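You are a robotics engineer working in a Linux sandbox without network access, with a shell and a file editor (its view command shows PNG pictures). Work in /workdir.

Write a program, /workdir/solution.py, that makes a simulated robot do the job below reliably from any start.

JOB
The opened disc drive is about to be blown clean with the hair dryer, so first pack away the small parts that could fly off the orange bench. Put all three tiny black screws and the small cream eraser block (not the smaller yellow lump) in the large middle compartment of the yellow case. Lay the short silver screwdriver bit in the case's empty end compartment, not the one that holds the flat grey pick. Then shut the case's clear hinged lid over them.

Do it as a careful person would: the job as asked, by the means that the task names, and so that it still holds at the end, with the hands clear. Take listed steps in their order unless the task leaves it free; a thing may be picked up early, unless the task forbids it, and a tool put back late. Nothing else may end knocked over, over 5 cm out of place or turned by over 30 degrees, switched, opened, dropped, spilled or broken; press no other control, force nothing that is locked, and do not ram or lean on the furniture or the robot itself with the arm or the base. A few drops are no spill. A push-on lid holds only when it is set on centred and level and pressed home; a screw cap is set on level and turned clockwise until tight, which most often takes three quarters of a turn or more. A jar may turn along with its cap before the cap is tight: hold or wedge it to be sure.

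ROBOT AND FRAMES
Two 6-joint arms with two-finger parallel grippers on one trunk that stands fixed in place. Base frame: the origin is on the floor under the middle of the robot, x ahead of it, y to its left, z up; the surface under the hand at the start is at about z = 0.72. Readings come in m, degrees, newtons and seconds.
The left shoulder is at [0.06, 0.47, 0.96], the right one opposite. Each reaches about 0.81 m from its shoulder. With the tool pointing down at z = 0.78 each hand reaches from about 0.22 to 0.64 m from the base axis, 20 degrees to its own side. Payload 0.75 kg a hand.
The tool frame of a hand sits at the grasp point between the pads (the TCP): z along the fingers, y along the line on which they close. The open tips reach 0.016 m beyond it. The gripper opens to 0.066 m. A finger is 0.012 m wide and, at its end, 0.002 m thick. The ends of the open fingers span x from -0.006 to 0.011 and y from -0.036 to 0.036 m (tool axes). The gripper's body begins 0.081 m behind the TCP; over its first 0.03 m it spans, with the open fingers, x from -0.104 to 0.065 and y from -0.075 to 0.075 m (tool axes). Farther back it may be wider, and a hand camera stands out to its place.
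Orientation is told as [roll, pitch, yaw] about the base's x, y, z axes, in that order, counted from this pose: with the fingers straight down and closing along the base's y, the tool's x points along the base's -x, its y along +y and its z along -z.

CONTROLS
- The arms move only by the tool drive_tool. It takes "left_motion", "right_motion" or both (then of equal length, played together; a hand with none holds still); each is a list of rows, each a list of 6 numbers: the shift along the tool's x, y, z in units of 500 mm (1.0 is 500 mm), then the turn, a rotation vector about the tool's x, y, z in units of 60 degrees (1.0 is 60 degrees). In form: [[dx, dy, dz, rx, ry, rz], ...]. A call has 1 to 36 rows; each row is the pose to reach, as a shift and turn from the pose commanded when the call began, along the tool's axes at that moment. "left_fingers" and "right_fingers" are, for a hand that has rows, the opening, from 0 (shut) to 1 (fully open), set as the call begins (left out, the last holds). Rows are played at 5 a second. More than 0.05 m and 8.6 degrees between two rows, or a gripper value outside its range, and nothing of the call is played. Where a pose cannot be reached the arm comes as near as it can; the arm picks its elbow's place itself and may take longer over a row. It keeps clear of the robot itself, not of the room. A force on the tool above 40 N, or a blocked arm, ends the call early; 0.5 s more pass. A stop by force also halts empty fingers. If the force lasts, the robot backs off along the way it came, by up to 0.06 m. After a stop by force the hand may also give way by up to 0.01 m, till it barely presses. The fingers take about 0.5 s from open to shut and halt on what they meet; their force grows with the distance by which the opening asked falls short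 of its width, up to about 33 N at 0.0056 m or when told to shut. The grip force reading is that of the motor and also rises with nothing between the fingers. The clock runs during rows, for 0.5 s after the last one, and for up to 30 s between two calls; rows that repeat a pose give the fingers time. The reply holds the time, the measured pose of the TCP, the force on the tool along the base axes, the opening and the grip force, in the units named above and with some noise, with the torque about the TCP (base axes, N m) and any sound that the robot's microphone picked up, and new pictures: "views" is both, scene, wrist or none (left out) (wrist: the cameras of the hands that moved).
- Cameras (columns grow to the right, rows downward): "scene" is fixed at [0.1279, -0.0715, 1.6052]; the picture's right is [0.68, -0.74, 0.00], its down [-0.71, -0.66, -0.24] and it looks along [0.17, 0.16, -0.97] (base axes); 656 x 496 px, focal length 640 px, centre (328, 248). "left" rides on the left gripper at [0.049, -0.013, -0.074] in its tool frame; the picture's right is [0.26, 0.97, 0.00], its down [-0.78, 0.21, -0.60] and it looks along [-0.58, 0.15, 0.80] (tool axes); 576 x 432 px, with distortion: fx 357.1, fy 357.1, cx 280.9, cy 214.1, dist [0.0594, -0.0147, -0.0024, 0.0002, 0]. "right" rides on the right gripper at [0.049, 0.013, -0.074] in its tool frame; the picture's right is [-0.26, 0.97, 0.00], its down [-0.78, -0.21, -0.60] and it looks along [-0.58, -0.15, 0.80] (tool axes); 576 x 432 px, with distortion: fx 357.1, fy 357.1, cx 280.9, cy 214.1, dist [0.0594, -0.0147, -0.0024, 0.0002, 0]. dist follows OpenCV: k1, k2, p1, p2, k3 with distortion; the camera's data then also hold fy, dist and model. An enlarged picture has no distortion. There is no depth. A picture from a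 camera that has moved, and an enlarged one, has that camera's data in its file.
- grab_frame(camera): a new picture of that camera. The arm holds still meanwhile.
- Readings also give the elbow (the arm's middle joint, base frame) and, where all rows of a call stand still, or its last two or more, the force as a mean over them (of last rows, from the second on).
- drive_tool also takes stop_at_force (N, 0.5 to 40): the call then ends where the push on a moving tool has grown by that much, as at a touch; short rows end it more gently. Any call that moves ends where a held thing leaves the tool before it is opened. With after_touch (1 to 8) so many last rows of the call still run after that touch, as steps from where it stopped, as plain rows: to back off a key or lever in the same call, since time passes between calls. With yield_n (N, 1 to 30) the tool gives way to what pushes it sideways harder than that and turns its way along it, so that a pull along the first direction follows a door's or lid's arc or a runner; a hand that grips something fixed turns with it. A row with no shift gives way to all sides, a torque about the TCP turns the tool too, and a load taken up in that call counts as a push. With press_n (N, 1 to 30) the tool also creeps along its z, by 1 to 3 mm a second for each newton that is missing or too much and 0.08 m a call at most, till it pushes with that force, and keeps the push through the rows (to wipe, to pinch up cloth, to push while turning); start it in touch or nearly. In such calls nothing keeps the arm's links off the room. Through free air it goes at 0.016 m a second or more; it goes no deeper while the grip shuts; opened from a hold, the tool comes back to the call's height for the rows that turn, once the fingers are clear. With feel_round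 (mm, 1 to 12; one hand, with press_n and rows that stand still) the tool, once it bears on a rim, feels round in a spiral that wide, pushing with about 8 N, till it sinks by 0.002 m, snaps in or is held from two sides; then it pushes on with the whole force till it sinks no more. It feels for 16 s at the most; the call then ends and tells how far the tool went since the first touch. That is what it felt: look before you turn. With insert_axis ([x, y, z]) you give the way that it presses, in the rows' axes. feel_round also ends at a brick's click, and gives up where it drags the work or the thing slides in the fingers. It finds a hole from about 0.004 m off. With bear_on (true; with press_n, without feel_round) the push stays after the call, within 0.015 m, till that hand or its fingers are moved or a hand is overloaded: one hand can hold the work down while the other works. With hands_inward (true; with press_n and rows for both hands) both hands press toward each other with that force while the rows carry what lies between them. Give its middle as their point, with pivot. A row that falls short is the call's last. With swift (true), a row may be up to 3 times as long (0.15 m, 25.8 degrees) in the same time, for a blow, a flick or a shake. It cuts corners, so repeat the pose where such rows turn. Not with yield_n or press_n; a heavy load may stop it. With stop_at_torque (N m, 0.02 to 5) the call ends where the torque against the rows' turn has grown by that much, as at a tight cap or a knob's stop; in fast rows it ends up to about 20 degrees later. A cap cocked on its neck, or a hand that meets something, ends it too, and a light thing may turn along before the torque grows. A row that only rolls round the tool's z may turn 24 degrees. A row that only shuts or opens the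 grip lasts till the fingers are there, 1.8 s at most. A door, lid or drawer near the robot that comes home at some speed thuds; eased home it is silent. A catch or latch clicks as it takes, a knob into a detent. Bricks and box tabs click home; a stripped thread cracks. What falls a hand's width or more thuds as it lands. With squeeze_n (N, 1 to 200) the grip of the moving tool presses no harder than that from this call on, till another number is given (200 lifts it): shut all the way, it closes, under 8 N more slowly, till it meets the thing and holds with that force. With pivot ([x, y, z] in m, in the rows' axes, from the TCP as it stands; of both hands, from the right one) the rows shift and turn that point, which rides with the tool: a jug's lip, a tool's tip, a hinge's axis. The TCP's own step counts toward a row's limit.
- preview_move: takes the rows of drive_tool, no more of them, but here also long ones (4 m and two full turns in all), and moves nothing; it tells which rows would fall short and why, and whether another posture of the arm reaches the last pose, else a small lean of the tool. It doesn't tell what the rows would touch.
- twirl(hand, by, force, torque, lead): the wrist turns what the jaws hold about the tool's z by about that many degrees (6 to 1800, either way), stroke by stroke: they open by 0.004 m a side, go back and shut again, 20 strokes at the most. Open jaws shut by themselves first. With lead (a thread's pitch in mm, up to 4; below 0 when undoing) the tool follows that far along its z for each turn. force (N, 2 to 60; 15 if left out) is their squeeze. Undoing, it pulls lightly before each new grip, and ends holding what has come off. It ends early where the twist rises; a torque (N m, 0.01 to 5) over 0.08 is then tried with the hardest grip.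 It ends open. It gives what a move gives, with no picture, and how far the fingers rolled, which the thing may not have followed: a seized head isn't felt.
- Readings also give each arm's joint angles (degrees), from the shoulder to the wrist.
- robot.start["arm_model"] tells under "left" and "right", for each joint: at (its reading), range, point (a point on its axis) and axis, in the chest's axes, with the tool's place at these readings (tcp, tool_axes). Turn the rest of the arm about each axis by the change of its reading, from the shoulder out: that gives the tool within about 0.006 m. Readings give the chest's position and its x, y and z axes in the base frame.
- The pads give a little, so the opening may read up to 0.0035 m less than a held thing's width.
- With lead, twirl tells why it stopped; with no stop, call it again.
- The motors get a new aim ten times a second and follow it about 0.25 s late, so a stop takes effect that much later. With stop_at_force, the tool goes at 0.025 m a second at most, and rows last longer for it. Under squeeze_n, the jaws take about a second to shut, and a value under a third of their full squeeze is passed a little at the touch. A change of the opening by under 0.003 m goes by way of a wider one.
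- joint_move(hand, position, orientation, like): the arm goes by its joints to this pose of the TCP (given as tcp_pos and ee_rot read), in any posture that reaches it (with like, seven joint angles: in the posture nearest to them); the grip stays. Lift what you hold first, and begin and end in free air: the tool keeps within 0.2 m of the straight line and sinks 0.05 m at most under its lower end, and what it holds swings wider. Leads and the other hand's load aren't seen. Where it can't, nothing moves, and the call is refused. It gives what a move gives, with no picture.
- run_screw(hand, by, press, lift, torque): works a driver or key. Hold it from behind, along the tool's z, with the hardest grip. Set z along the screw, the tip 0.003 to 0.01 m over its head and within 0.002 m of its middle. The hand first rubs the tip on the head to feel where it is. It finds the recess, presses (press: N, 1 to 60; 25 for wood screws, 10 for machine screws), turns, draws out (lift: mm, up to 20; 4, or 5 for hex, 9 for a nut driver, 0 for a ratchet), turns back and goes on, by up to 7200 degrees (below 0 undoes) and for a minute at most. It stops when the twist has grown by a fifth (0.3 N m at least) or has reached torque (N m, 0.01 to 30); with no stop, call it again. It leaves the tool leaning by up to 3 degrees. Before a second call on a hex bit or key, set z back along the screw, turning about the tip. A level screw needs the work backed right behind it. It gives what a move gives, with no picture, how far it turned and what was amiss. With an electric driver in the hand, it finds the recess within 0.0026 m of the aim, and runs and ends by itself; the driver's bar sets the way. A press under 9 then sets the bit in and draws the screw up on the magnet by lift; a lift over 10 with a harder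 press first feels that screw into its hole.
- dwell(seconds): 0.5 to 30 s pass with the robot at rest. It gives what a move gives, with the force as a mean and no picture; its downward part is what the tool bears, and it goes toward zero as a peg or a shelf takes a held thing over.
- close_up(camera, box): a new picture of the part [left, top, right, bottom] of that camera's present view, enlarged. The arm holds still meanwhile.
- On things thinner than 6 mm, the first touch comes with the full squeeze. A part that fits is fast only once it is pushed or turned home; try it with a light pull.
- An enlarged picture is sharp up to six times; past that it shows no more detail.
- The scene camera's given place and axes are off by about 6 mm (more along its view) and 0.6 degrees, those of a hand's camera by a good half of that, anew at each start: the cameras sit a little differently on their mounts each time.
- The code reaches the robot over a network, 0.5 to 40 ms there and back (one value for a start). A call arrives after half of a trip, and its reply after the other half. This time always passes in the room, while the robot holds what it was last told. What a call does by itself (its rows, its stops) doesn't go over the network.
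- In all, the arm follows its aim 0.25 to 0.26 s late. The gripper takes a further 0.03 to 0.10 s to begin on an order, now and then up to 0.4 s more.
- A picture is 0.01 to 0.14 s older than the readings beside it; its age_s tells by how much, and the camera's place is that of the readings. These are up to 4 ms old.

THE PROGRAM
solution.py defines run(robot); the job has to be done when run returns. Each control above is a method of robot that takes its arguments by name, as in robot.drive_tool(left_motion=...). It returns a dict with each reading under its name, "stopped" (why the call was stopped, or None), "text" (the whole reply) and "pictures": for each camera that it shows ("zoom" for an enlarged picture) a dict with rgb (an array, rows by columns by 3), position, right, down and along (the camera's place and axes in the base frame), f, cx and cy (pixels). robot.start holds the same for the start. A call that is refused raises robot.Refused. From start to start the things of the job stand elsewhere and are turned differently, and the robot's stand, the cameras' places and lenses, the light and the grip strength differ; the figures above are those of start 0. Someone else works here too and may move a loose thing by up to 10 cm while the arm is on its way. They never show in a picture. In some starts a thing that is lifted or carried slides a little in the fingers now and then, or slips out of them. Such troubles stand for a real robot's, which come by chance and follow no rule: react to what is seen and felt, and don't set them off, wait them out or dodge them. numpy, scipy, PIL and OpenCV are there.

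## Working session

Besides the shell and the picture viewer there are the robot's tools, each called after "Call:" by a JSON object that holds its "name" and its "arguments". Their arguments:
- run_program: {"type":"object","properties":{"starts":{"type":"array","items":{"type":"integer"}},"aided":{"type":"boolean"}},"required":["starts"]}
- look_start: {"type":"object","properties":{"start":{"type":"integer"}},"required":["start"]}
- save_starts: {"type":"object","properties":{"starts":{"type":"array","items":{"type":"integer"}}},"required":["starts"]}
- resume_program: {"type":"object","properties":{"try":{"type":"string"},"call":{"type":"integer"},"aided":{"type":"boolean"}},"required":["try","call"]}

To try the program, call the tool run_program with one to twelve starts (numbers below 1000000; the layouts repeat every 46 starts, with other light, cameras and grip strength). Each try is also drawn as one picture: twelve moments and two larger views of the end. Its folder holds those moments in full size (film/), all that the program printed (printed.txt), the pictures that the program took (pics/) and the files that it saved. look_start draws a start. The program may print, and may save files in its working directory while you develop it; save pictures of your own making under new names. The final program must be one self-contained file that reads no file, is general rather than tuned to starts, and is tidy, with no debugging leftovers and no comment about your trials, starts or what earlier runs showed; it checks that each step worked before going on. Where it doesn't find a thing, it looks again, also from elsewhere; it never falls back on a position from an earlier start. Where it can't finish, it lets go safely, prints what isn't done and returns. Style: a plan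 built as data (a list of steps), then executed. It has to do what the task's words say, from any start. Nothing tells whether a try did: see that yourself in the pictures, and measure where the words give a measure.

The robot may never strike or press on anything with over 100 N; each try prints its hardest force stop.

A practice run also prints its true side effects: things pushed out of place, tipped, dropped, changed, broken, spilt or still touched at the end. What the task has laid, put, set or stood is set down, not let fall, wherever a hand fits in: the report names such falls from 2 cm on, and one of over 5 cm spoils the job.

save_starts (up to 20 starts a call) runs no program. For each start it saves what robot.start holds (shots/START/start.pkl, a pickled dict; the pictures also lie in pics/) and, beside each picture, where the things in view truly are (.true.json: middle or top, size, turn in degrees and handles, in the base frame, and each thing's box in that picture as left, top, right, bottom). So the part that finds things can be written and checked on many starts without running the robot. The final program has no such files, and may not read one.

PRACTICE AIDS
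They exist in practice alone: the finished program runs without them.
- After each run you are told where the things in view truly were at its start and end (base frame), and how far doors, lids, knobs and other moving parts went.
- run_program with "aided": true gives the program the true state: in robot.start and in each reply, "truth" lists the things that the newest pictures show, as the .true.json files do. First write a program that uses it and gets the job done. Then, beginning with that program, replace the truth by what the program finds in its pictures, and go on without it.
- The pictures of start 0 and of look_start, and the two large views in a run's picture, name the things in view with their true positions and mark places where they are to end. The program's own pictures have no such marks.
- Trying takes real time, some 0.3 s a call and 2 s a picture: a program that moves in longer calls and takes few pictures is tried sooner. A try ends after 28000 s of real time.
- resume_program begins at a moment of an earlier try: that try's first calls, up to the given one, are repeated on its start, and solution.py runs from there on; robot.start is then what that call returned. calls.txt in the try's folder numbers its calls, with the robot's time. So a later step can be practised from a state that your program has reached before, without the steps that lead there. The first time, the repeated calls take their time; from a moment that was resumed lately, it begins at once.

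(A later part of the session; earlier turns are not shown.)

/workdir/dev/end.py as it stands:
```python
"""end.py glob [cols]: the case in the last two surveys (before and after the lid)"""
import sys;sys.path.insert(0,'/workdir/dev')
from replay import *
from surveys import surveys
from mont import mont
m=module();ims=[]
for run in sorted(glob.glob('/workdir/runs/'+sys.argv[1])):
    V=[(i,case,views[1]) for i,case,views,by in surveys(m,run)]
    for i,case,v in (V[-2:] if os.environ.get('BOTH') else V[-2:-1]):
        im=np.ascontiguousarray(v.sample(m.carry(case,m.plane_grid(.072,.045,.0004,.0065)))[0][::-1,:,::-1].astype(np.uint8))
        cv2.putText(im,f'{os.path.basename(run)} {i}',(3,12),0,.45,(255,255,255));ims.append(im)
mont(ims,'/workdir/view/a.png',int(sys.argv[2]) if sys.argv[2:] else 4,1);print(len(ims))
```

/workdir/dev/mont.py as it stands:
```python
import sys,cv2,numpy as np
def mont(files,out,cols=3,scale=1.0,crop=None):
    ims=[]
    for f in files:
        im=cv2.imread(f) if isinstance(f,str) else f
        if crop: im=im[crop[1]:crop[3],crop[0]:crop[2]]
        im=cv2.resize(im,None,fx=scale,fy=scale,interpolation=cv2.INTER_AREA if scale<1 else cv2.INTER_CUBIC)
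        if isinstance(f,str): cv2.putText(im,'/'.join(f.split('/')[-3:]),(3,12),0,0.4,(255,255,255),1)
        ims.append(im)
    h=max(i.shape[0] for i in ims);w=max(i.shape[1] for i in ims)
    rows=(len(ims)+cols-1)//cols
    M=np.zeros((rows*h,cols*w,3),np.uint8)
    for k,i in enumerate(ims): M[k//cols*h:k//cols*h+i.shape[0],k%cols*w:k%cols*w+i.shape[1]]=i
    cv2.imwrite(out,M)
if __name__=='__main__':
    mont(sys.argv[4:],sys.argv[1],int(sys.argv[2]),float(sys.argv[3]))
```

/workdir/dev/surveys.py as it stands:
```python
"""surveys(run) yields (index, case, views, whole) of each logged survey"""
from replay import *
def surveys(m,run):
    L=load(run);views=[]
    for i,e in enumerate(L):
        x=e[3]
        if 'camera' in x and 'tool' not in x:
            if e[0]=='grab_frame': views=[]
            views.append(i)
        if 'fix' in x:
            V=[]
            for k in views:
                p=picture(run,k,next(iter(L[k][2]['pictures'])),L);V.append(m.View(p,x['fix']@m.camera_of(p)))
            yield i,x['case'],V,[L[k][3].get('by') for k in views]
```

```bash
cd /workdir && ls && cat dev/build.sh && python dev/end.py '062*' 4 && wc -l parts/*
```

```text
dev
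dev.txt
parts
pics
runs
shots
solution.py
src.py
start0
view
cd /workdir; cat parts/*.py > src.py
if [ "$1" = final ]; then cp src.py solution.py; else cat src.py dev/wrap.py $1 > solution.py; fi
12
  224 parts/10_base.py
  158 parts/20_case.py
  160 parts/30_parts.py
   67 parts/40_room.py
  283 parts/50_arm.py
  258 parts/60_grips.py
  382 parts/70_job.py
 1532 total
```

View /workdir/view/a.png

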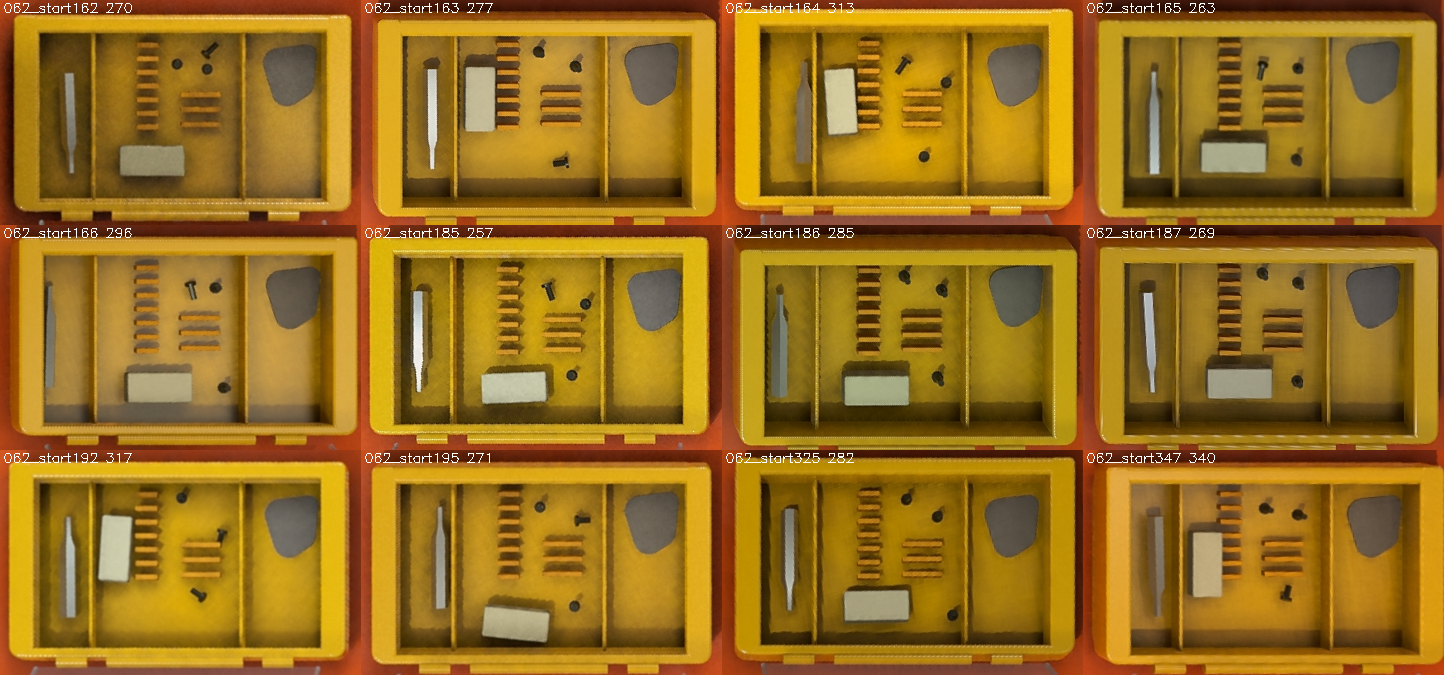

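```bash
cd /workdir && bash dev/build.sh final && sed -n 1,610p solution.py
```

```text
"""Pack the screws, the eraser and the bit into the yellow case and shut its lid.

The scene camera maps the bench. Each arm calibrates its joints and its camera
on the rim of the case, and every grasp and release is then aimed with the hand
camera. The steps of the job are listed in PLAN at the end of the file.
"""
import itertools
from collections import Counter
from contextlib import suppress
from dataclasses import dataclass, replace
from typing import Callable

import cv2
import numpy as np
from scipy import ndimage
from scipy.optimize import least_squares
from scipy.spatial.transform import Rotation

MM = 0.001
DEG = np.pi / 180
BENCH_Z = 0.72
UP = np.array([0.0, 0.0, 1.0])


class Trouble(Exception):
    """A step did not work."""


# ---------------------------------------------------------------- geometry

def pose(position=(0, 0, 0), rotation=np.eye(3)):
    position = np.asarray(position, float)
    frames = np.zeros(np.broadcast_shapes(position.shape[:-1], rotation.shape[:-2]) + (4, 4))
    frames[..., :3, :3], frames[..., :3, 3], frames[..., 3, 3] = rotation, position, 1
    return frames


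def turn(axis, angle):
    """Rotation matrices about the x (0), y (1) or z (2) axis."""
    a, b = (axis + 1) % 3, (axis + 2) % 3
    matrix = np.zeros(np.shape(angle) + (3, 3))
    matrix[..., axis, axis] = 1
    matrix[..., a, a] = matrix[..., b, b] = np.cos(angle)
    matrix[..., b, a], matrix[..., a, b] = np.sin(angle), -np.sin(angle)
    return matrix


def nudge(six):
    """The pose made of a shift and a rotation vector."""
    return pose(six[:3], cv2.Rodrigues(np.asarray(six[3:], float))[0])


def invert(frame):
    return np.linalg.inv(frame)


def carry(frame, points):
    """Points given in a frame, in the frame's parent."""
    return np.asarray(points) @ frame[:3, :3].T + frame[:3, 3]


def shifted(frame, shift):
    return pose(frame[..., :3, 3] + shift, frame[..., :3, :3])


def on_bench(xy, yaw=0.0):
    return pose([xy[0], xy[1], BENCH_Z], turn(2, yaw))


def yaw_of(frame):
    return np.arctan2(frame[1, 0], frame[0, 0])


def norm(vectors):
    return np.linalg.norm(vectors, axis=-1)


def unit(vectors):
    return vectors / norm(vectors)[..., None]


def wrap(angle, period=2 * np.pi):
    return (angle + period / 2) % period - period / 2


def square_round(centre, half):
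    return centre + np.array(list(itertools.product((-half, half), (-half, half), (0,))))


def plane_grid(half_x, half_y, step, z):
    """Points of a level plane; columns run along x and rows along y."""
    x, y = np.meshgrid(*(np.arange(-round(h / step), round(h / step) + 1) * step for h in (half_x, half_y)))
    return np.stack([x, y, np.full_like(x, z)], axis=-1)


# ---------------------------------------------------------------- the hand's shape (tool frame)

FULL_GAP = 66 * MM
# Any smaller opening is taken as an order to shut.
LEAST_GAP = 1.35 * MM
TIP = np.array([3, 0, 16]) * MM
# Sections of a finger in mm: z, least x, greatest x, inner and outer face beyond half the gap.
FINGER_SECTIONS = np.array([[16, -2.5, 8.5, 0, 1.5], [-20, -16, 18, 3, 19], [-35, -22, 24, 5, 25],
                            [-48, -27, 32, 6, 28], [-78, -18, 24, 7, 28]]) * MM
# Corners of the rail, the hand camera, the camera bracket and the wrist.
HAND_BLOCKS = np.array([[[-20, -75, -105], [24, 75, -79]], [[24, -26, -97], [65, 26, -73]],
                        [[-112, -25, -140], [-35, 25, -98]], [[-36, -36, -220], [36, 36, -105]]]) * MM


def finger_section(z):
    return [np.interp(-z, -FINGER_SECTIONS[:, 0], column) for column in FINGER_SECTIONS.T[1:]]


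def finger_points(gap, side):
    heights = TIP[2] - np.array([0, 3, 6, 9, 12, 15, 18, 23, 29, 36, 43, 51, 58, 64, 72, 80, 88]) * MM
    low, high, inner, outer = finger_section(heights)
    lines = [*itertools.product((low, high), (inner, outer)), ((low + high) / 2, outer)]
    return np.vstack([np.c_[x, side * (gap / 2 + y), heights] for x, y in lines])


def block_points(corners, spacing):
    """Points along the edges of a box."""
    axes = [np.linspace(a, b, 2 + int((b - a) / spacing)) for a, b in zip(*corners)]
    points = np.array(list(itertools.product(*axes)))
    return points[((points == corners[0]) | (points == corners[1])).sum(axis=1) >= 2]


def block_distance(points, corners):
    beyond = np.maximum(corners[0] - points, points - corners[1])
    return norm(np.maximum(beyond, 0)) + np.minimum(beyond.max(axis=-1), 0)


BODY_POINTS = np.vstack([block_points(block, 16 * MM) for block in HAND_BLOCKS])


def hand_points(gap):
    return np.vstack([finger_points(gap, 1), finger_points(gap, -1), BODY_POINTS])


def hand_distance(points, gap):
    """How far points lie from the hand; the fingers and the space between them count as one solid."""
    low, high, _, outer = finger_section(points[..., 2])
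    corners = [(low, -gap / 2 - outer, FINGER_SECTIONS[-1, 0]), (high, gap / 2 + outer, TIP[2])]
    fingers = [np.stack(np.broadcast_arrays(*corner), axis=-1) for corner in corners]
    return np.min([block_distance(points, block) for block in (fingers, *HAND_BLOCKS)], axis=0)


def tip_of(frames):
    return frames[..., :3, :3] @ TIP + frames[..., :3, 3]


def pose_for_tip(tip, rotation):
    return pose(tip - rotation @ TIP, rotation)


# ---------------------------------------------------------------- pictures

def camera_of(picture):
    axes = np.array([picture["right"], picture["down"], picture["along"]]).T
    return pose(picture["position"], Rotation.from_matrix(axes).as_matrix())


class View:
    """A picture without distortion and the place of its camera."""

    def __init__(self, picture, camera):
        self.rgb = np.asarray(picture["rgb"], np.float32)
        self.focal, self.centre = picture["f"], np.array([picture["cx"], picture["cy"]])
        self.camera = camera
        self.clear = np.ones(self.rgb.shape[:2], np.uint8)

    def project(self, points):
        local = carry(invert(self.camera), points)
        return local[..., :2] / np.maximum(local[..., 2:], MM) * self.focal + self.centre

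    def rays(self, pixels):
        """Directions of pixels in the camera's own frame."""
        flat = (np.asarray(pixels, float) - self.centre) / self.focal
        return np.concatenate([flat, np.ones_like(flat[..., :1])], axis=-1)

    def ground(self, pixels, z):
        return hit_level(self.camera, self.rays(pixels), z)

    def pixel_size(self, point):
        return carry(invert(self.camera), point)[2] / self.focal

    def sample(self, points):
        """Colours at a grid of points, and which of the points are in clear view."""
        pixels = np.clip(self.project(points), -99, 9999).astype(np.float32)
        return (cv2.remap(self.rgb, pixels, None, cv2.INTER_LINEAR, borderMode=cv2.BORDER_REPLICATE),
                cv2.remap(self.clear, pixels, None, cv2.INTER_NEAREST) > 0)

    def hide_fingers(self, tool, gap):
        for side in (1, -1):
            sections = finger_points(gap, side).reshape(5, -1, 3)
            for k in range(sections.shape[1] - 1):
                pixels = self.project(carry(tool, sections[:, k:k + 2].reshape(-1, 3)))
                cv2.fillConvexPoly(self.clear, cv2.convexHull(pixels.astype(np.int32)), 0)


def hit_level(camera, rays, z):
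    """Where rays of a camera meet the level plane at height z."""
    directions = rays @ camera[:3, :3].T
    return camera[:3, 3] + directions * (z - camera[2, 3]) / np.minimum(directions[..., 2:], -1e-3)


def zoom_box(view, points, least=0):
    """The part of a whole view that holds the points, in the view's own proportions."""
    size = np.array(view.rgb.shape[1::-1])
    pixels = np.clip(view.project(points), 0, size)
    low, high = pixels.min(axis=0), pixels.max(axis=0)
    span = size * np.clip(((high - low) / size).max(), max(least, 1 / 6), 1)
    corner = np.clip((low + high - span) / 2, 0, size - span)
    return [int(v) for v in np.r_[corner, corner + span]]


def channels(rgb, blur):
    return cv2.split(cv2.GaussianBlur(rgb, (0, 0), blur))


def is_yellow(red, green, blue):
    return (green - blue > 0.52 * (red - blue)) & (red - blue > 0.5 * red) & (red > 60) & (green < 1.1 * red)


# ---------------------------------------------------------------- the case
# Its frame lies on the bench under its middle: x runs from the empty end to the
# end with the pick, and y from the hinge to the front.

RIM = 18 * MM
FLOOR = 3 * MM
DIVIDERS = np.array([-35.5, 23.5]) * MM
HINGE = np.array([0, -41, 17]) * MM
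LID_BLOCK = np.array([[-57, 0, -2], [57, 80, 3]]) * MM
LID_EDGES = np.array([[x, y, 1] for x in (-56, 56) for y in range(10, 76, 2)]
                     + [[x, 77, 1] for x in range(-56, 57, 2)]) * MM
CASE_CORNERS = np.array(list(itertools.product((-67, 67), (-43, 39), (0, 18)))) * MM
# Edges of the rim in mm: the axis across the edge, its place on that axis, the
# side on which the bright rim lies, and its extent.
RIM_EDGES = [(0, -66.7, 1, -34, 35), (0, -57.1, -1, -32, 30), (0, 57.1, 1, -32, 30), (0, 66.7, -1, -34, 35),
             (1, 39.0, -1, -62, 62), (1, 32.9, 1, -54, 54), (1, -34.9, -1, -54, 54),
             (1, -38.5, 1, -63, -52), (1, -38.5, 1, 50, 62)]


def rim_pieces():
    """Short pieces of the rim's edges: middles, directions toward the bright side, half extents."""
    pieces = []
    for axis, place, side, start, end in RIM_EDGES:
        across, along = np.eye(3)[axis], np.eye(3)[1 - axis]
        cuts = np.linspace(start, end, round((end - start) / 10) + 1)
        pieces += [((across * place + along * (a + b) / 2) * MM + UP * RIM, across * side, along * (b - a) / 2 * MM)
                   for a, b in zip(cuts, cuts[1:])]
    return [np.array(column) for column in zip(*pieces)]


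RIM_MIDDLES, RIM_NORMALS, RIM_SPANS = rim_pieces()


def brightness(rgb):
    return np.log(rgb[..., 1] + 12)


def search_rim(view, case, reach, turns, scales):
    """Coarse search round a guess: rays of the rim's pieces where its pattern matches best."""
    half = reach + 90 * MM
    rgb, clear = view.sample(carry(case, plane_grid(half, half, MM, RIM)))
    level = cv2.GaussianBlur(brightness(rgb), (0, 0), 1.2)
    usable = ndimage.binary_erosion(clear, iterations=3)
    slope_y, slope_x = (slope * usable for slope in np.gradient(level))
    middle, span = round(half / MM), round(reach / MM)
    best_score, best = -np.inf, None
    for angle in turns:
        rotation = turn(2, angle)
        slopes = [np.tanh(8 * (slope_x * rotation[0, k] + slope_y * rotation[1, k])) for k in (0, 1)]
        for scale in scales:
            middles = (RIM_MIDDLES * [scale, scale, 1]) @ rotation.T
            score = np.zeros((2 * span + 1, 2 * span + 1))
            for (column, row), normal in zip(np.rint(middles[:, :2] / MM).astype(int) + middle, RIM_NORMALS):
                axis = int(normal[1] != 0)
                score += normal[axis] * slopes[axis][row - span:row + span + 1, column - span:column + span + 1]
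            if score.max() > best_score:
                row, column = np.unravel_index(score.argmax(), score.shape)
                best_score, best = score.max(), middles + np.array([column - span, row - span, 0]) * MM
    return np.arange(len(best)), view.rays(view.project(carry(case, best)))


def trace_rim(view, case, gate):
    """Fine search: the rim's pieces that show within the gate of their expected places, and their rays."""
    offsets = np.arange(-gate - 1.5 * MM, gate + 1.5 * MM, 0.1 * MM)
    points = (RIM_MIDDLES[:, None, None] + RIM_SPANS[:, None, None] * np.linspace(-1, 1, 9)[:, None, None]
              + RIM_NORMALS[:, None, None] * offsets[:, None])
    rgb, clear = view.sample(carry(case, points.reshape(-1, len(offsets), 3)))
    slopes = ndimage.gaussian_filter1d(brightness(rgb), 3, axis=1, order=1).reshape(points.shape[:3]) * 10
    slopes = np.median(slopes, axis=1)
    peaks = (slopes == ndimage.maximum_filter1d(slopes, 7, axis=1)) & (np.abs(offsets) <= gate)
    scores = np.minimum(slopes, 0.3) * peaks * np.exp(-0.7 * (offsets / gate) ** 2)
    pieces = np.flatnonzero((scores.max(axis=1) > 0.06) & clear.reshape(len(points), -1).all(axis=1))
    found = RIM_MIDDLES + RIM_NORMALS * offsets[scores.argmax(axis=1), None]
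    return pieces, view.rays(view.project(carry(case, found[pieces])))


def rim_misses(camera, case, pieces, rays):
    """By how many mm the rays pass their pieces of the rim."""
    hits = hit_level(invert(case) @ camera, rays, RIM)
    return ((hits - RIM_MIDDLES[pieces]) * RIM_NORMALS[pieces]).sum(axis=1) / MM


def robust_fit(misses, start, spread, scale):
    """Parameters that make the misses small and stay within about their spread of zero."""
    def residuals(x):
        raw = misses(x * spread) / scale
        return np.r_[raw / (1 + raw ** 2 / 2) ** 0.4, x]
    return least_squares(residuals, start / spread, method="lm", max_nfev=30 * len(start)).x * spread


def fit_case(view, guess, spread, reach, turns, scales=(1.0,)):
    return refine_case(view, guess, spread, search_rim(view, guess, reach, turns, scales))


def refine_case(view, guess, spread, seen):
    """The case's pose near a guess, and the pieces of the rim that bear it out."""
    change = np.zeros(6)
    for scale, gate in ((1.0, 2.5 * MM), (0.6, 1.5 * MM), (0.35, MM), (0.3, MM)):
        change = robust_fit(lambda x: rim_misses(view.camera, guess @ nudge(x), *seen), change, spread, scale)
        seen = trace_rim(view, guess @ nudge(change), gate)
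    case = guess @ nudge(change)
    return case, seen[0][np.abs(rim_misses(view.camera, case, *seen)) < 0.6]


def spot_case(view):
    """Rough pose of the case from its colour and size; it may be half a turn off."""
    grid = plane_grid(0.3, 0.45, 2 * MM, BENCH_Z + RIM) + [0.45, 0, 0]
    rgb, clear = view.sample(grid)
    mask = (is_yellow(*channels(rgb, 0.6)) & clear).astype(np.uint8)
    found = []
    # A gleam on the shut lid breaks the yellow up, so wider and wider gaps are bridged.
    for cells in (5, 21, 61):
        joined = cv2.morphologyEx(mask, cv2.MORPH_CLOSE, np.ones((cells, cells), np.uint8))
        for outline in cv2.findContours(joined, cv2.RETR_EXTERNAL, cv2.CHAIN_APPROX_NONE)[0]:
            centre, length, width, yaw = bounding_rectangle(grid[outline[:, 0, 1], outline[:, 0, 0]])
            misfit = abs(length - 134 * MM) + abs(width - 82 * MM)
            if misfit < 35 * MM:
                found.append(((cells, misfit), on_bench(centre, yaw)))
    return min(found, key=lambda entry: entry[0])[1] if found else None


def inside_match(view, case):
    """How plainly the row of ribs and the dividers show where they belong; this tells the case's ends apart."""
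    def strip(x, y, z, half_y):
        return view.sample(carry(case, plane_grid(3 * MM, half_y, 0.25 * MM, z) + [x, y, 0]))[0]

    red, green, _ = strip(-12.5 * MM, 18 * MM, 6 * MM, 9 * MM).mean(axis=1).T
    stripes = 100 * np.median(np.abs(ndimage.gaussian_filter1d(green / (red + 1), 2, order=1)))
    profiles = [np.median(brightness(strip(x, 0, 15 * MM, 28 * MM)), axis=0) for x in DIVIDERS]
    return stripes + sum(ndimage.white_tophat(profile, 13)[8:-8].max() for profile in profiles)


def bounding_rectangle(points):
    """Middle, length, width and direction of the smallest rectangle round points seen from above."""
    centre, sides, angle = cv2.minAreaRect((points[:, :2] / MM).astype(np.float32))
    return np.array(centre) * MM, max(sides) * MM, min(sides) * MM, (angle + 90 * (sides[0] < sides[1])) * DEG


def lid_frame(case, angle):
    return case @ pose(HINGE, turn(0, angle))


def lid_corners(case, *angles):
    return np.vstack([carry(lid_frame(case, angle), block_points(LID_BLOCK, 1)) for angle in angles])


def measure_lid(view, case):
    """The angle at which the pale edges of the clear lid show best."""
    cells = MM / view.pixel_size(case[:3, 3])
    _, green, blue = channels(view.rgb, 0.4 * cells)
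    pale = np.maximum(blue - green / 2, 0)
    lines = ndimage.maximum_filter(ndimage.white_tophat(pale, round(5 * cells)), round(2 * cells))
    angles = np.arange(181) * DEG
    pixels = np.array([view.project(carry(lid_frame(case, angle), LID_EDGES)) for angle in angles])
    strength = ndimage.map_coordinates(lines, [pixels[..., 1], pixels[..., 0]], order=1)
    return angles[np.tanh(strength / 15).mean(axis=1).argmax()]


# ---------------------------------------------------------------- the small parts

PART_HEIGHT = 7 * MM
EMPTY_END, MIDDLE = 0, 1
# The head and the shank of a screw: radius, start and end.
SCREW_SECTIONS = np.array([[2.25, 0, 1.2], [1.15, 1.2, 6.4]]) * MM


@dataclass(frozen=True)
class Kind:
    """A kind of part, with its compartment and the spots for it there (x and y in mm, turn in degrees)."""
    name: str
    count: int
    length: float
    width: float
    compartment: int
    spots: tuple


SCREW = Kind("screw", 3, 4.5 * MM, 4.5 * MM, MIDDLE, ((13, 18, 0), (-1, 23, 0), (13, -18, 0)))
ERASER = Kind("eraser", 1, 26 * MM, 12 * MM, MIDDLE, ((-12, -19, 0), (-25, 7, 90)))
BIT = Kind("bit", 1, 40 * MM, 7 * MM, EMPTY_END, ((-45.7, -1, 90),))


@dataclass(eq=False)
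class Part:
    kind: Kind
    centre: np.ndarray
    yaw: float
    in_case: bool
    doubt: float
    upright: bool
    packed: bool = False

    def matches(self, other, leeway=4 * MM):
        return self.kind is other.kind and norm(self.centre - other.centre) < self.kind.length / 2 + leeway


class Patch:
    """The orange bench or the case's yellow floor, drawn from above out of one or more views."""

    def __init__(self, views, frame, half_x, half_y, step, in_case=False):
        self.step, self.in_case = step, in_case
        self.grid = carry(frame, plane_grid(half_x, half_y, step, PART_HEIGHT / 2 + FLOOR * in_case))
        rgb, self.clear = views[0].sample(self.grid)
        for view in views[1:]:
            more, clear = view.sample(self.grid)
            rgb[clear] = more[clear]
            self.clear |= clear
        self.red, green, blue = channels(rgb, 0.35 * MM / step)
        weak = blue if in_case else green
        self.tint = (self.red - weak) / (self.red + weak + 50)
        # The bare bench looks paler where it gleams.
        self.bare = (self.tint > np.interp(self.red, (170, 230), (0.18, 0.1))) & (blue < 1.12 * green + 3)
        self.yellow = is_yellow(self.red, green, blue)
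        # A very slanting view draws the outlines of the parts out.
        sight = views[0].camera[:3, 3] - frame[:3, 3]
        self.smear = PART_HEIGHT * max(norm(sight[:2]) / sight[2] - 0.8, 0)

    def morph(self, image, operation, size):
        cells = round(size / self.step) | 1
        return cv2.morphologyEx(image.astype(np.float32), operation, np.ones((cells, cells), np.uint8))

    def surface_tint(self, size):
        return 0.6 if self.in_case else self.morph(self.tint, cv2.MORPH_CLOSE, size)

    def bare_share(self, cells, distance):
        """How much of a ring round a blob is bare bench."""
        reach = round(distance / self.step)
        window = tuple(slice(max(index.min() - reach, 0), index.max() + reach + 1) for index in cells)
        hull = cv2.convexHull(np.c_[cells[1] - window[1].start, cells[0] - window[0].start].astype(np.int32))
        away = ndimage.distance_transform_edt(cv2.fillConvexPoly(np.ones_like(self.red[window], np.uint8), hull, 0))
        ring = (np.rint(away) == reach) & self.clear[window]
        return self.bare[window][ring].sum() / max(ring.sum(), 1)

    def blobs(self, mask):
        """Cells and bounding rectangles of the small blobs of a mask that are wholly in view and lie apart."""
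        labels, _ = ndimage.label(mask | ~self.clear, np.ones((3, 3)))
        for cells in ndimage.value_indices(labels, ignore_value=0).values():
            if (5 * MM ** 2 < len(cells[0]) * self.step ** 2 < 700 * MM ** 2 and self.clear[cells].all()
                    and (self.in_case or self.bare_share(cells, 3 * MM) > 0.75)):
                xy, length, width, yaw = bounding_rectangle(self.grid[cells])
                yield cells, xy, length + self.step, width + self.step, yaw

    def part(self, kind, cells, xy, yaw, doubt):
        clutter = 1 if self.in_case else 1 - self.bare_share(cells, 12 * MM)
        return Part(kind, np.r_[xy, self.grid[0, 0, 2]], yaw, self.in_case, doubt + clutter, kind is SCREW)

    def screws(self):
        shade = self.red / np.maximum(self.morph(self.red, cv2.MORPH_CLOSE, 10 * MM), 1)
        dark, darkest = (0.52, 0.3) if self.in_case else (0.72, 0.38)
        tinted = 0.63 if self.in_case else np.maximum(1.25 - shade, 0.63)
        black = (shade < dark) & (self.tint < tinted * self.surface_tint(10 * MM))
        for cells, xy, length, width, yaw in self.blobs(black):
            if length < 14 * MM + self.smear and 1.8 * MM < width < 8 * MM and shade[cells].min() < darkest:
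                yield self.part(SCREW, cells, xy, yaw, shade[cells].min())

    def pale_parts(self):
        surface = self.surface_tint(25 * MM)
        broad = self.morph(~self.bare, cv2.MORPH_OPEN, 24 * MM) > 0
        for share in (0.5, 0.3, 0.15) if self.in_case else (0.5,):
            for cells, xy, length, width, yaw in self.blobs((self.tint < np.maximum(share * surface, 0.08)) & ~broad):
                fill = np.sum(~self.yellow[cells] | self.in_case) * self.step ** 2 / (length * width)
                if 22 * MM < length < 35 * MM + self.smear and 10 * MM < width < 22 * MM + self.smear and fill > 0.7:
                    yield self.part(ERASER, cells, xy, yaw, abs(length / ERASER.length - 1))
                if 25 * MM < length < 47 * MM + self.smear and 2.5 * MM < width < 10 * MM + self.smear and fill > 0.35:
                    yield self.part(BIT, cells, xy, yaw, abs(length / BIT.length - 1))

    def parts(self):
        found = [*self.screws(), *self.pale_parts()]
        return [part for k, part in enumerate(found) if not any(part.matches(other, 2 * MM) for other in found[:k])]


def parts_beside(patch, view, case, lid_angle):
    """The parts on the bench; an edge of the clear lid looks like the bit and is left out."""
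    edges = view.ground(view.project(carry(lid_frame(case, lid_angle), LID_EDGES)), patch.grid[0, 0, 2])
    return [part for part in patch.parts()
            if part.doubt < 0.75 and block_distance(carry(invert(case), part.centre), CASE_CORNERS[[0, -1]]) > 0
            and not (part.kind is BIT and np.sum(norm(edges - part.centre) < 6 * MM))]


def parts_inside(view, case):
    """The parts that lie in their compartments, and screws that lie in another one."""
    parts = Patch([view], case, 57 * MM, 34 * MM, 0.25 * MM, in_case=True).parts()
    for part in parts:
        part.packed = np.searchsorted(DIVIDERS, carry(invert(case), part.centre)[0]) == part.kind.compartment
    return [part for part in parts if part.packed or part.kind is SCREW]


def screw_shape(upright, yaw):
    """Points round the head and round the shank of a screw that stands on its head or lies on its side."""
    ring = turn(2, np.arange(0, 360, 30) * DEG)[:, 0]
    shape = np.array([np.vstack([ring * radius + UP * z for z in ends]) for radius, *ends in SCREW_SECTIONS])
    if not upright:
        shape = (shape - UP * MM) @ (turn(2, yaw) @ turn(1, 100 * DEG)).T
    return shape - UP * (shape[..., 2].min() + PART_HEIGHT / 2)


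def fit_screw(view, screw):
    """The screw in the posture and at the place in which its outline suits a close view best, and how well.

    One that lies with its shank toward the camera looks as if it stood, so its known posture is favoured.
    """
    patch = Patch([view], on_bench(screw.centre), 14 * MM, 14 * MM, 0.125 * MM, screw.in_case)
    grey, dark = (values / np.percentile(values, 70) for values in (patch.tint, patch.red))
    black = np.clip(np.maximum(1.6 - 2 * grey, 2.4 - 6 * dark), 0, 1) * patch.clear
    neighbours = ndimage.binary_propagation(np.zeros_like(black), mask=black > 0.6, border_value=1)
    black[ndimage.binary_dilation(neighbours, iterations=4)] = 0
    half, fits = round(10 * MM / patch.step), []
    for upright, yaw in [(True, screw.yaw)] + [(False, yaw) for yaw in np.arange(0, 360, 10) * DEG]:
        outline = np.zeros((2 * half + 1, 2 * half + 1), np.float32)
        for points in view.ground(view.project(screw.centre + screw_shape(upright, yaw)), screw.centre[2]):
            cells = np.rint((points - screw.centre)[:, :2] / patch.step + half).astype(np.int32)
            cv2.fillConvexPoly(outline, cv2.convexHull(cells), 1)
        scores = cv2.matchTemplate(black.astype(np.float32), outline, cv2.TM_CCOEFF_NORMED)
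        _, score, _, (column, row) = cv2.minMaxLoc(scores)
        fits.append((replace(screw, centre=patch.grid[row + half, column + half], yaw=yaw, upright=upright), score))
    return max(fits, key=lambda fit: fit[1] + (0.02 if screw.upright else -0.1) * fit[0].upright)


# ---------------------------------------------------------------- what the hand must keep clear of

# Walls, dividers and ribs of the case.
CASE_BLOCKS = np.array([[[-66.7, -38.5, 0], [-57.1, 39, 18]], [[57.1, -38.5, 0], [66.7, 39, 18]],
                        [[-66.7, 32.9, 0], [66.7, 39, 18]], [[-66.7, -44, 0], [66.7, -34.9, 18]],
                        [[-36.5, -35, 0], [-34.5, 33, 15]], [[22.5, -35, 0], [24.5, 33, 15]],
                        [[-17, -7, 0], [-8, 28, 6]], [[0, -6, 0], [15.5, 8, 6]]]) * MM
# The plate that carries the robot's arms.
TRUNK_BLOCK = np.array([[-0.3, -0.7, 0.0], [0.18, 0.7, 0.835]])


class Room:
    """The case, its lid and a map of all else on the bench: narrow things count as low, broad ones as tall."""

    def __init__(self, case, lid_angle, patch, view):
        self.case, self.lid_angle = case, lid_angle
        self.origin, self.step = patch.grid[0, 0, :2], patch.step
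        self.low = patch.morph((patch.tint < 0.12) & patch.clear, cv2.MORPH_OPEN, 1.5 * MM).astype(np.uint8)
        for outline in (carry(case, CASE_CORNERS), carry(lid_frame(case, lid_angle), block_points(LID_BLOCK, 1))):
            self.erase(view.ground(view.project(outline), BENCH_Z))
        self.tall = patch.morph(self.low, cv2.MORPH_OPEN, 22 * MM).astype(np.uint8)
        self.measure()

    def cells(self, points):
        return np.rint((points[..., :2] - self.origin) / self.step).astype(np.int32)

    def erase(self, points):
        hull = cv2.convexHull(self.cells(points))
        cv2.fillConvexPoly(self.low, hull, 0)
        cv2.polylines(self.low, [hull], True, 0, round(7 * MM / self.step))

    def measure(self):
        self.layers = [(height, (cv2.distanceTransform(1 - mask, cv2.DIST_L2, 3)
                                 - cv2.distanceTransform(mask, cv2.DIST_L2, 3)) * self.step)
                       for height, mask in ((9 * MM, self.low), (55 * MM, self.tall))]

    def is_built_up(self, point):
        column, row = self.cells(point)
        return self.tall[row, column] > 0

    def take_out(self, part):
        corners = np.array(list(itertools.product((-0.5, 0.5), (-0.5, 0.5), (0,))))
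        self.erase(carry(on_bench(part.centre, part.yaw), corners * [part.kind.length, part.kind.width, 0]))
        self.measure()

    def clearance(self, frames, gap):
        """The free space round the hand in each of its poses; that round its body counts for less."""
        shape = hand_points(gap)
        points = shape @ np.swapaxes(frames[..., :3, :3], -1, -2) + frames[..., None, :3, 3]
        free = np.where(shape[:, 2] < -10 * MM, points[..., 2] - BENCH_Z - 3 * MM, 1.0)
        near = points[..., 2] < TRUNK_BLOCK[1, 2] + 30 * MM
        points = points[near]
        spaces = [free[near], block_distance(points, TRUNK_BLOCK) - 12 * MM]
        in_case = carry(invert(self.case), points)
        spaces += [block_distance(in_case, block) for block in CASE_BLOCKS]
        lid = lid_frame(self.case, self.lid_angle)
        spaces.append(block_distance(carry(invert(lid), points), LID_BLOCK) - 2 * MM)
        column, row = np.clip(self.cells(points), 0, np.array(self.low.shape[::-1]) - 1).T
        spaces += [np.maximum(distance[row, column], points[:, 2] - BENCH_Z - height) + MM
                   for height, distance in self.layers]
        free[near] = np.min(spaces, axis=0)
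        free *= np.where(shape[:, 2] < -70 * MM, 0.6, 1)
        # The thin lid could also reach in between the hand's points.
        edges = (carry(lid, LID_EDGES[::2]) - frames[..., None, :3, 3]) @ frames[..., :3, :3]
        return np.minimum(free.min(axis=-1), hand_distance(edges, gap).min(axis=-1) - 3 * MM)


# ---------------------------------------------------------------- the arms
```

```bash
cd /workdir && cat parts/50_arm.py
```

```text
# ---------------------------------------------------------------- the arms

UPPER_ARM = np.array([0.06, 0.0, 0.3])
FOREARM = 0.3
HAND_LENGTH = 0.2
MOVING_JOINTS = [0, 1, 3, 4, 5, 6]
DOWN = np.diag([-1.0, 1.0, -1.0])
FRICTION = np.array([0.13, 1.05, 0.25, 0.06, 0.05, 0.05]) * DEG
# Likely errors of the six joint readings, of the camera's mount and of the shoulder's place.
ERROR_SPREAD = np.r_[np.array([1.5, 0.5, 0.5, 3.5, 3.5, 3.5]) * DEG, np.array([3, 3, 6]) * MM, [0.35 * DEG] * 3,
                     np.array([12, 12, 0.3]) * MM]
# Joints at rest creep; the shoulder's aim leans against that in proportion to the fingertips' rise.
AGAINST_CREEP = np.array([0, 0.33, 0, 0, 0, 0]) * DEG / MM
HALF_SQUEEZE, ANY_SQUEEZE = 16, 200
# The openings that the fingers go for, one after the other, to take a screw by its shank.
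NIP_GAPS = np.interp(range(32), (0, 3, 7, 30), (5.5 * MM, 3.2 * MM, 2 * MM, LEAST_GAP))


def forward(joints):
    """Poses of the tool about the shoulder."""
    waist, shoulder, elbow, roll, bend, spin = np.moveaxis(joints, -1, 0)
    upper = turn(2, waist) @ turn(1, shoulder)
    fore = upper @ turn(1, elbow)
    hand = fore @ turn(2, roll) @ turn(1, bend) @ turn(2, spin)
    return pose(upper @ UPPER_ARM + fore[..., 2] * FOREARM + hand[..., 2] * HAND_LENGTH, hand)


def inverse(frames):
    """Joint angles for poses about the shoulder; NaN where they lie too far off."""
    wrist = frames[..., :3, 3] - frames[..., :3, 2] * HAND_LENGTH
    length, slant = norm(UPPER_ARM), np.arctan2(UPPER_ARM[0], UPPER_ARM[2])
    cosine = (norm(wrist) ** 2 - length ** 2 - FOREARM ** 2) / (2 * length * FOREARM)
    fold = np.arccos(np.where(np.abs(cosine) <= 1, cosine, np.nan))
    waist = np.arctan2(wrist[..., 1], wrist[..., 0])
    shoulder = (np.arctan2(norm(wrist[..., :2]), wrist[..., 2]) - slant
                - np.arctan2(FOREARM * np.sin(fold), length + FOREARM * np.cos(fold)))
    hand = turn(1, -shoulder - fold - slant) @ turn(2, -waist) @ frames[..., :3, :3]
    return np.stack([waist, shoulder, fold + slant, np.arctan2(hand[..., 1, 2], hand[..., 0, 2]),
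                     np.arccos(np.clip(hand[..., 2, 2], -1, 1)), np.arctan2(hand[..., 2, 1], -hand[..., 2, 0])], -1)


def row_between(start, frames):
    """Rows of drive_tool that lead from one pose to others."""
    change = invert(start) @ frames
    return np.c_[change[:, :3, 3] / 0.5, Rotation.from_matrix(change[:, :3, :3]).as_rotvec() / (60 * DEG)]


def lag(joints, ways):
    """How far the joints trail their aims when they turn these ways; the shoulder's lag grows with the reach."""
    frame, lags = forward(joints), ways * FRICTION
    reach = norm(frame[:2, 3] - frame[:2, 2] * HAND_LENGTH)
    lags[1] += (1.3 * lags[1] - 3.2 * DEG) * (reach - 0.43)
    return lags


class Link:
    """The robot, its latest readings and the number of clicks that it has heard."""

    def __init__(self, robot):
        self.robot, self.readings, self.clicks = robot, robot.start, 0

    def call(self, control, **arguments):
        try:
            reply = getattr(self.robot, control)(**arguments)
        except self.robot.Refused as refusal:
            raise Trouble(f"{control} was refused: {refusal}") from refusal
        if "left_tcp_pos" in reply:
            self.readings = reply
        self.clicks += "click" in str(reply.get("heard"))
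        return reply

    def picture(self, camera, box=None):
        if box is None:
            return self.call("grab_frame", camera=camera)["pictures"][camera]
        return self.call("close_up", camera=camera, box=box)["pictures"]["zoom"]


class Arm:
    """One arm, with the errors of its readings and the lag of its joints taken out."""

    def __init__(self, link, side):
        self.link, self.side = link, side
        start = link.robot.start
        model = start["arm_model"][side]
        self.shoulder = np.array(model["point"][1]) + start["chest position"]
        self.limits = np.array(model["range"])[MOVING_JOINTS].T * DEG + [[4 * DEG], [-3 * DEG]]
        self.limits[0, [2, 4]] = 28 * DEG, 15 * DEG
        self.lens = start["pictures"][side]
        self.mount = invert(self.read_pose()) @ camera_of(self.lens)
        self.errors = np.zeros(len(ERROR_SPREAD))
        self.aim, self.gap, self.gripping = self.joints(), self.read("finger_gap"), False
        self.lead, self.ways = np.zeros(6), np.zeros(6)

    def read(self, name):
        return self.link.readings[f"{self.side}_{name}"]

    def read_pose(self):
        rotation = Rotation.from_euler("xyz", self.read("ee_rot"), degrees=True).as_matrix()
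        return pose(self.read("tcp_pos"), rotation @ DOWN)

    def joints(self):
        return inverse(shifted(self.read_pose(), -self.shoulder))

    def tool_at(self, joints, errors=None):
        errors = self.errors if errors is None else errors
        return shifted(forward(joints + errors[:6]), self.shoulder + errors[12:])

    def camera_at(self, joints, errors):
        return self.tool_at(joints, errors) @ self.mount @ nudge(errors[6:12])

    def tool(self):
        return self.tool_at(self.joints())

    def tip(self):
        return tip_of(self.tool())

    def joints_for(self, frames):
        return wrap(inverse(shifted(frames, -self.shoulder - self.errors[12:])) - self.errors[:6])

    def slack(self, frames):
        """How far each pose keeps the joints from their limits; below zero where it is out of reach."""
        joints = self.joints_for(frames)
        return np.nan_to_num(np.minimum(joints - self.limits[0], self.limits[1] - joints).min(axis=-1), nan=-1.0)

    def look(self, points):
        """A close picture of the points, and the joint angles at which it was taken."""
        whole = View(self.lens, self.camera_at(self.joints(), self.errors))
        picture = self.link.picture(self.side, zoom_box(whole, points))
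        joints = inverse(shifted(camera_of(picture) @ invert(self.mount), -self.shoulder))
        view = View(picture, self.camera_at(joints, self.errors))
        view.hide_fingers(self.tool_at(joints), self.read("finger_gap"))
        return view, joints

    def path(self, stations, pace):
        """Poses that take the fingertips in straight lines through the stations, one pace apart."""
        frames, previous = [], self.tool()
        for station in stations:
            first, last = self.joints_for(previous), self.joints_for(station)
            ends = tip_of(previous), tip_of(station)
            count = int(max(norm(ends[1] - ends[0]) / pace, np.abs(last - first).max() / (6 * DEG))) + 2
            rotations = self.tool_at(np.linspace(first, last, count))[:, :3, :3]
            frames.append(pose_for_tip(np.linspace(*ends, count), rotations)[1:])
            previous = station
        return np.concatenate(frames)

    def drive(self, aims, gap=None, **options):
        """Send joint aims as rows, cutting steps that are too long for one row."""
        aims = np.vstack([self.aim, aims])
        steps = row_between(forward(aims[:-1]), forward(aims[1:]))
        cuts = np.maximum(norm(steps[:, :3]) / 0.09, norm(steps[:, 3:]) / 0.135).astype(int) + 2
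        aims = np.vstack([np.linspace(a, b, count)[1:] for a, b, count in zip(aims, aims[1:], cuts)])
        if gap is not None:
            self.gap = gap
            options[f"{self.side}_fingers"] = float(np.clip(gap / FULL_GAP, 0, 1))
        for chunk in np.array_split(aims, -(-len(aims) // 36)):
            options[f"{self.side}_motion"] = row_between(forward(self.aim), forward(chunk)).tolist()
            reply = self.link.call("drive_tool", **options)
            self.aim = chunk[-1]
            if reply["stopped"] or "out of reach" in reply["text"]:
                self.aim, self.lead, self.ways = self.joints(), np.zeros(6), np.zeros(6)
                raise Trouble(f"the {self.side} arm stopped: {reply['stopped'] or 'out of reach'}")

    def follow(self, path, gap=None, learning=0.4):
        """Move through joint positions, with each aim ahead by the lag that its joint will have."""
        previous, aims = self.joints(), []
        for joints in path:
            ways = np.where(np.abs(joints - previous) > FRICTION / 5, np.sign(joints - previous), self.ways)
            if ways[1] != self.ways[1]:
                aims.append(previous + self.lead + lag(previous, ways))
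            aims.append(joints + self.lead + lag(joints, ways))
            self.ways, previous = ways, np.where((joints - previous) * ways > 0, joints, previous)
        self.drive(aims + aims[-1:] * min(len(aims), 3), gap)
        self.lead += learning * np.clip(path[-1] - self.joints(), -1.5 * DEG, 1.5 * DEG)

    def move(self, stations, pace=35 * MM, tolerance=6 * MM, gap=None):
        """Move through free air and correct what is missing at the end; the tolerance may differ by axis."""
        path = self.path(stations, pace)
        if self.slack(path).min() < -3.5 * DEG:
            raise Trouble(f"the {self.side} arm cannot reach there")
        self.follow(self.joints_for(path), gap)
        for leeway in np.array([0, 0, 0, 0.2, 0.5, 1, 2, 4]) * MM:
            if norm((tip_of(path[-1]) - self.tip()) / (tolerance + leeway)) < 1:
                return
            self.follow(self.joints_for(path[-1:]))
        raise Trouble(f"the {self.side} arm does not get to its place")

    def settle(self, frame):
        """Bring the fingertips to the very height of a pose close by; the shoulder turns back at the least miss."""
        for _ in range(40):
            miss = self.tip() - tip_of(frame)
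            level = abs(miss[2]) < 0.35 * MM
            if level and norm(miss[:2]) < 0.9 * MM:
                return
            self.ways[1] = 0 if level else np.sign(miss[2])
            self.follow([self.joints_for(frame)])
        raise Trouble(f"the {self.side} arm does not get to its place")

    def glide(self, stations, pace):
        """Move slowly where the hand may touch something, without making up for what holds it back."""
        path = self.path(stations, pace)
        if self.slack(path).min() < -3.5 * DEG:
            raise Trouble(f"the {self.side} arm cannot reach there")
        self.follow(self.joints_for(path), learning=0)

    def feel_down(self, frame, depth, firmness=3.5 * MM):
        """Go down from a pose in small steps until the fingertips stay behind by that much."""
        for sink in np.arange(0, depth + MM, 3 * MM):
            self.glide([shifted(frame, -UP * sink)], 20 * MM)
            if self.tip()[2] > tip_of(frame)[2] - sink + firmness:
                break

    def rest(self):
        """Stop leading the joints; returns the aim that lies in the middle of their friction."""
        self.ways = np.zeros(6)
        return self.joints() + self.lead + lag(self.joints(), self.ways)

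    def clasp(self, gap, squeeze):
        """Close in one go, with the fingertips still on the surface."""
        self.gripping = True
        self.drive([self.aim] * 6, gap, squeeze_n=squeeze)

    def nip(self, frame):
        """Close lightly on a standing screw, which the full squeeze could shoot off.

        Whatever stops the fingers well short of the opening asked gets the full squeeze, and they miss each opening
        by up to a millimetre. So they go for ever narrower ones, which also centres the screw, until they feel it.
        """
        self.settle(frame)
        self.gripping, resting = True, self.rest()
        for gap in NIP_GAPS:
            creep = np.clip(self.tip()[2] - tip_of(frame)[2], -1.5 * MM, 1.5 * MM)
            self.drive([resting + creep * AGAINST_CREEP] * 2, gap, squeeze_n=ANY_SQUEEZE)
            if all(force > 1.05 for force in self.grip_forces(2)):
                return
            if self.read("finger_gap") < LEAST_GAP:
                break
            self.drive([self.aim], gap + 6 * MM)
        raise Trouble(f"the {self.side} fingers feel nothing between them")

    def let_go(self):
        """Open by the least step that the fingers take directly, without swinging wider first."""
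        if self.gripping:
            self.gripping = False
            self.drive([self.rest()] * 4, self.read("finger_gap") + 5 * MM)

    def grip_forces(self, count):
        """The latest reading of the grip's force and then new ones, as they waver in a light grip."""
        yield self.read("finger_force")
        for _ in range(count - 1):
            self.drive([self.aim])
            yield self.read("finger_force")

    def holds_something(self):
        apart = self.read("finger_gap") > 0.5 * MM
        return self.gripping and apart and any(force > 0.35 for force in self.grip_forces(5))


@dataclass(eq=False)
class Shot:
    """A view of the case from a hand, the joint angles for it, and the pieces of the rim with their rays."""
    view: View
    joints: np.ndarray
    seen: tuple

    def misses(self, arm, case, errors):
        return rim_misses(arm.camera_at(self.joints, errors), case, *self.seen)


def fit_errors(arm, case, shots, scale):
    arm.errors = robust_fit(lambda errors: np.concatenate([shot.misses(arm, case, errors) for shot in shots]),
                            arm.errors, ERROR_SPREAD, scale)


def refine_errors(arm, case, shots):
    """Trace the rim anew and fit again; returns how many shots bear the result out."""
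    for gate, scale in ((2.5 * MM, 1.0), (1.5 * MM, 0.7)):
        for shot in shots:
            shot.view.camera = arm.camera_at(shot.joints, arm.errors)
            shot.seen = trace_rim(shot.view, case, gate)
        fit_errors(arm, case, shots, scale)
    return sum(np.sum(np.abs(shot.misses(arm, case, arm.errors)) < 1) > 25 for shot in shots)
```

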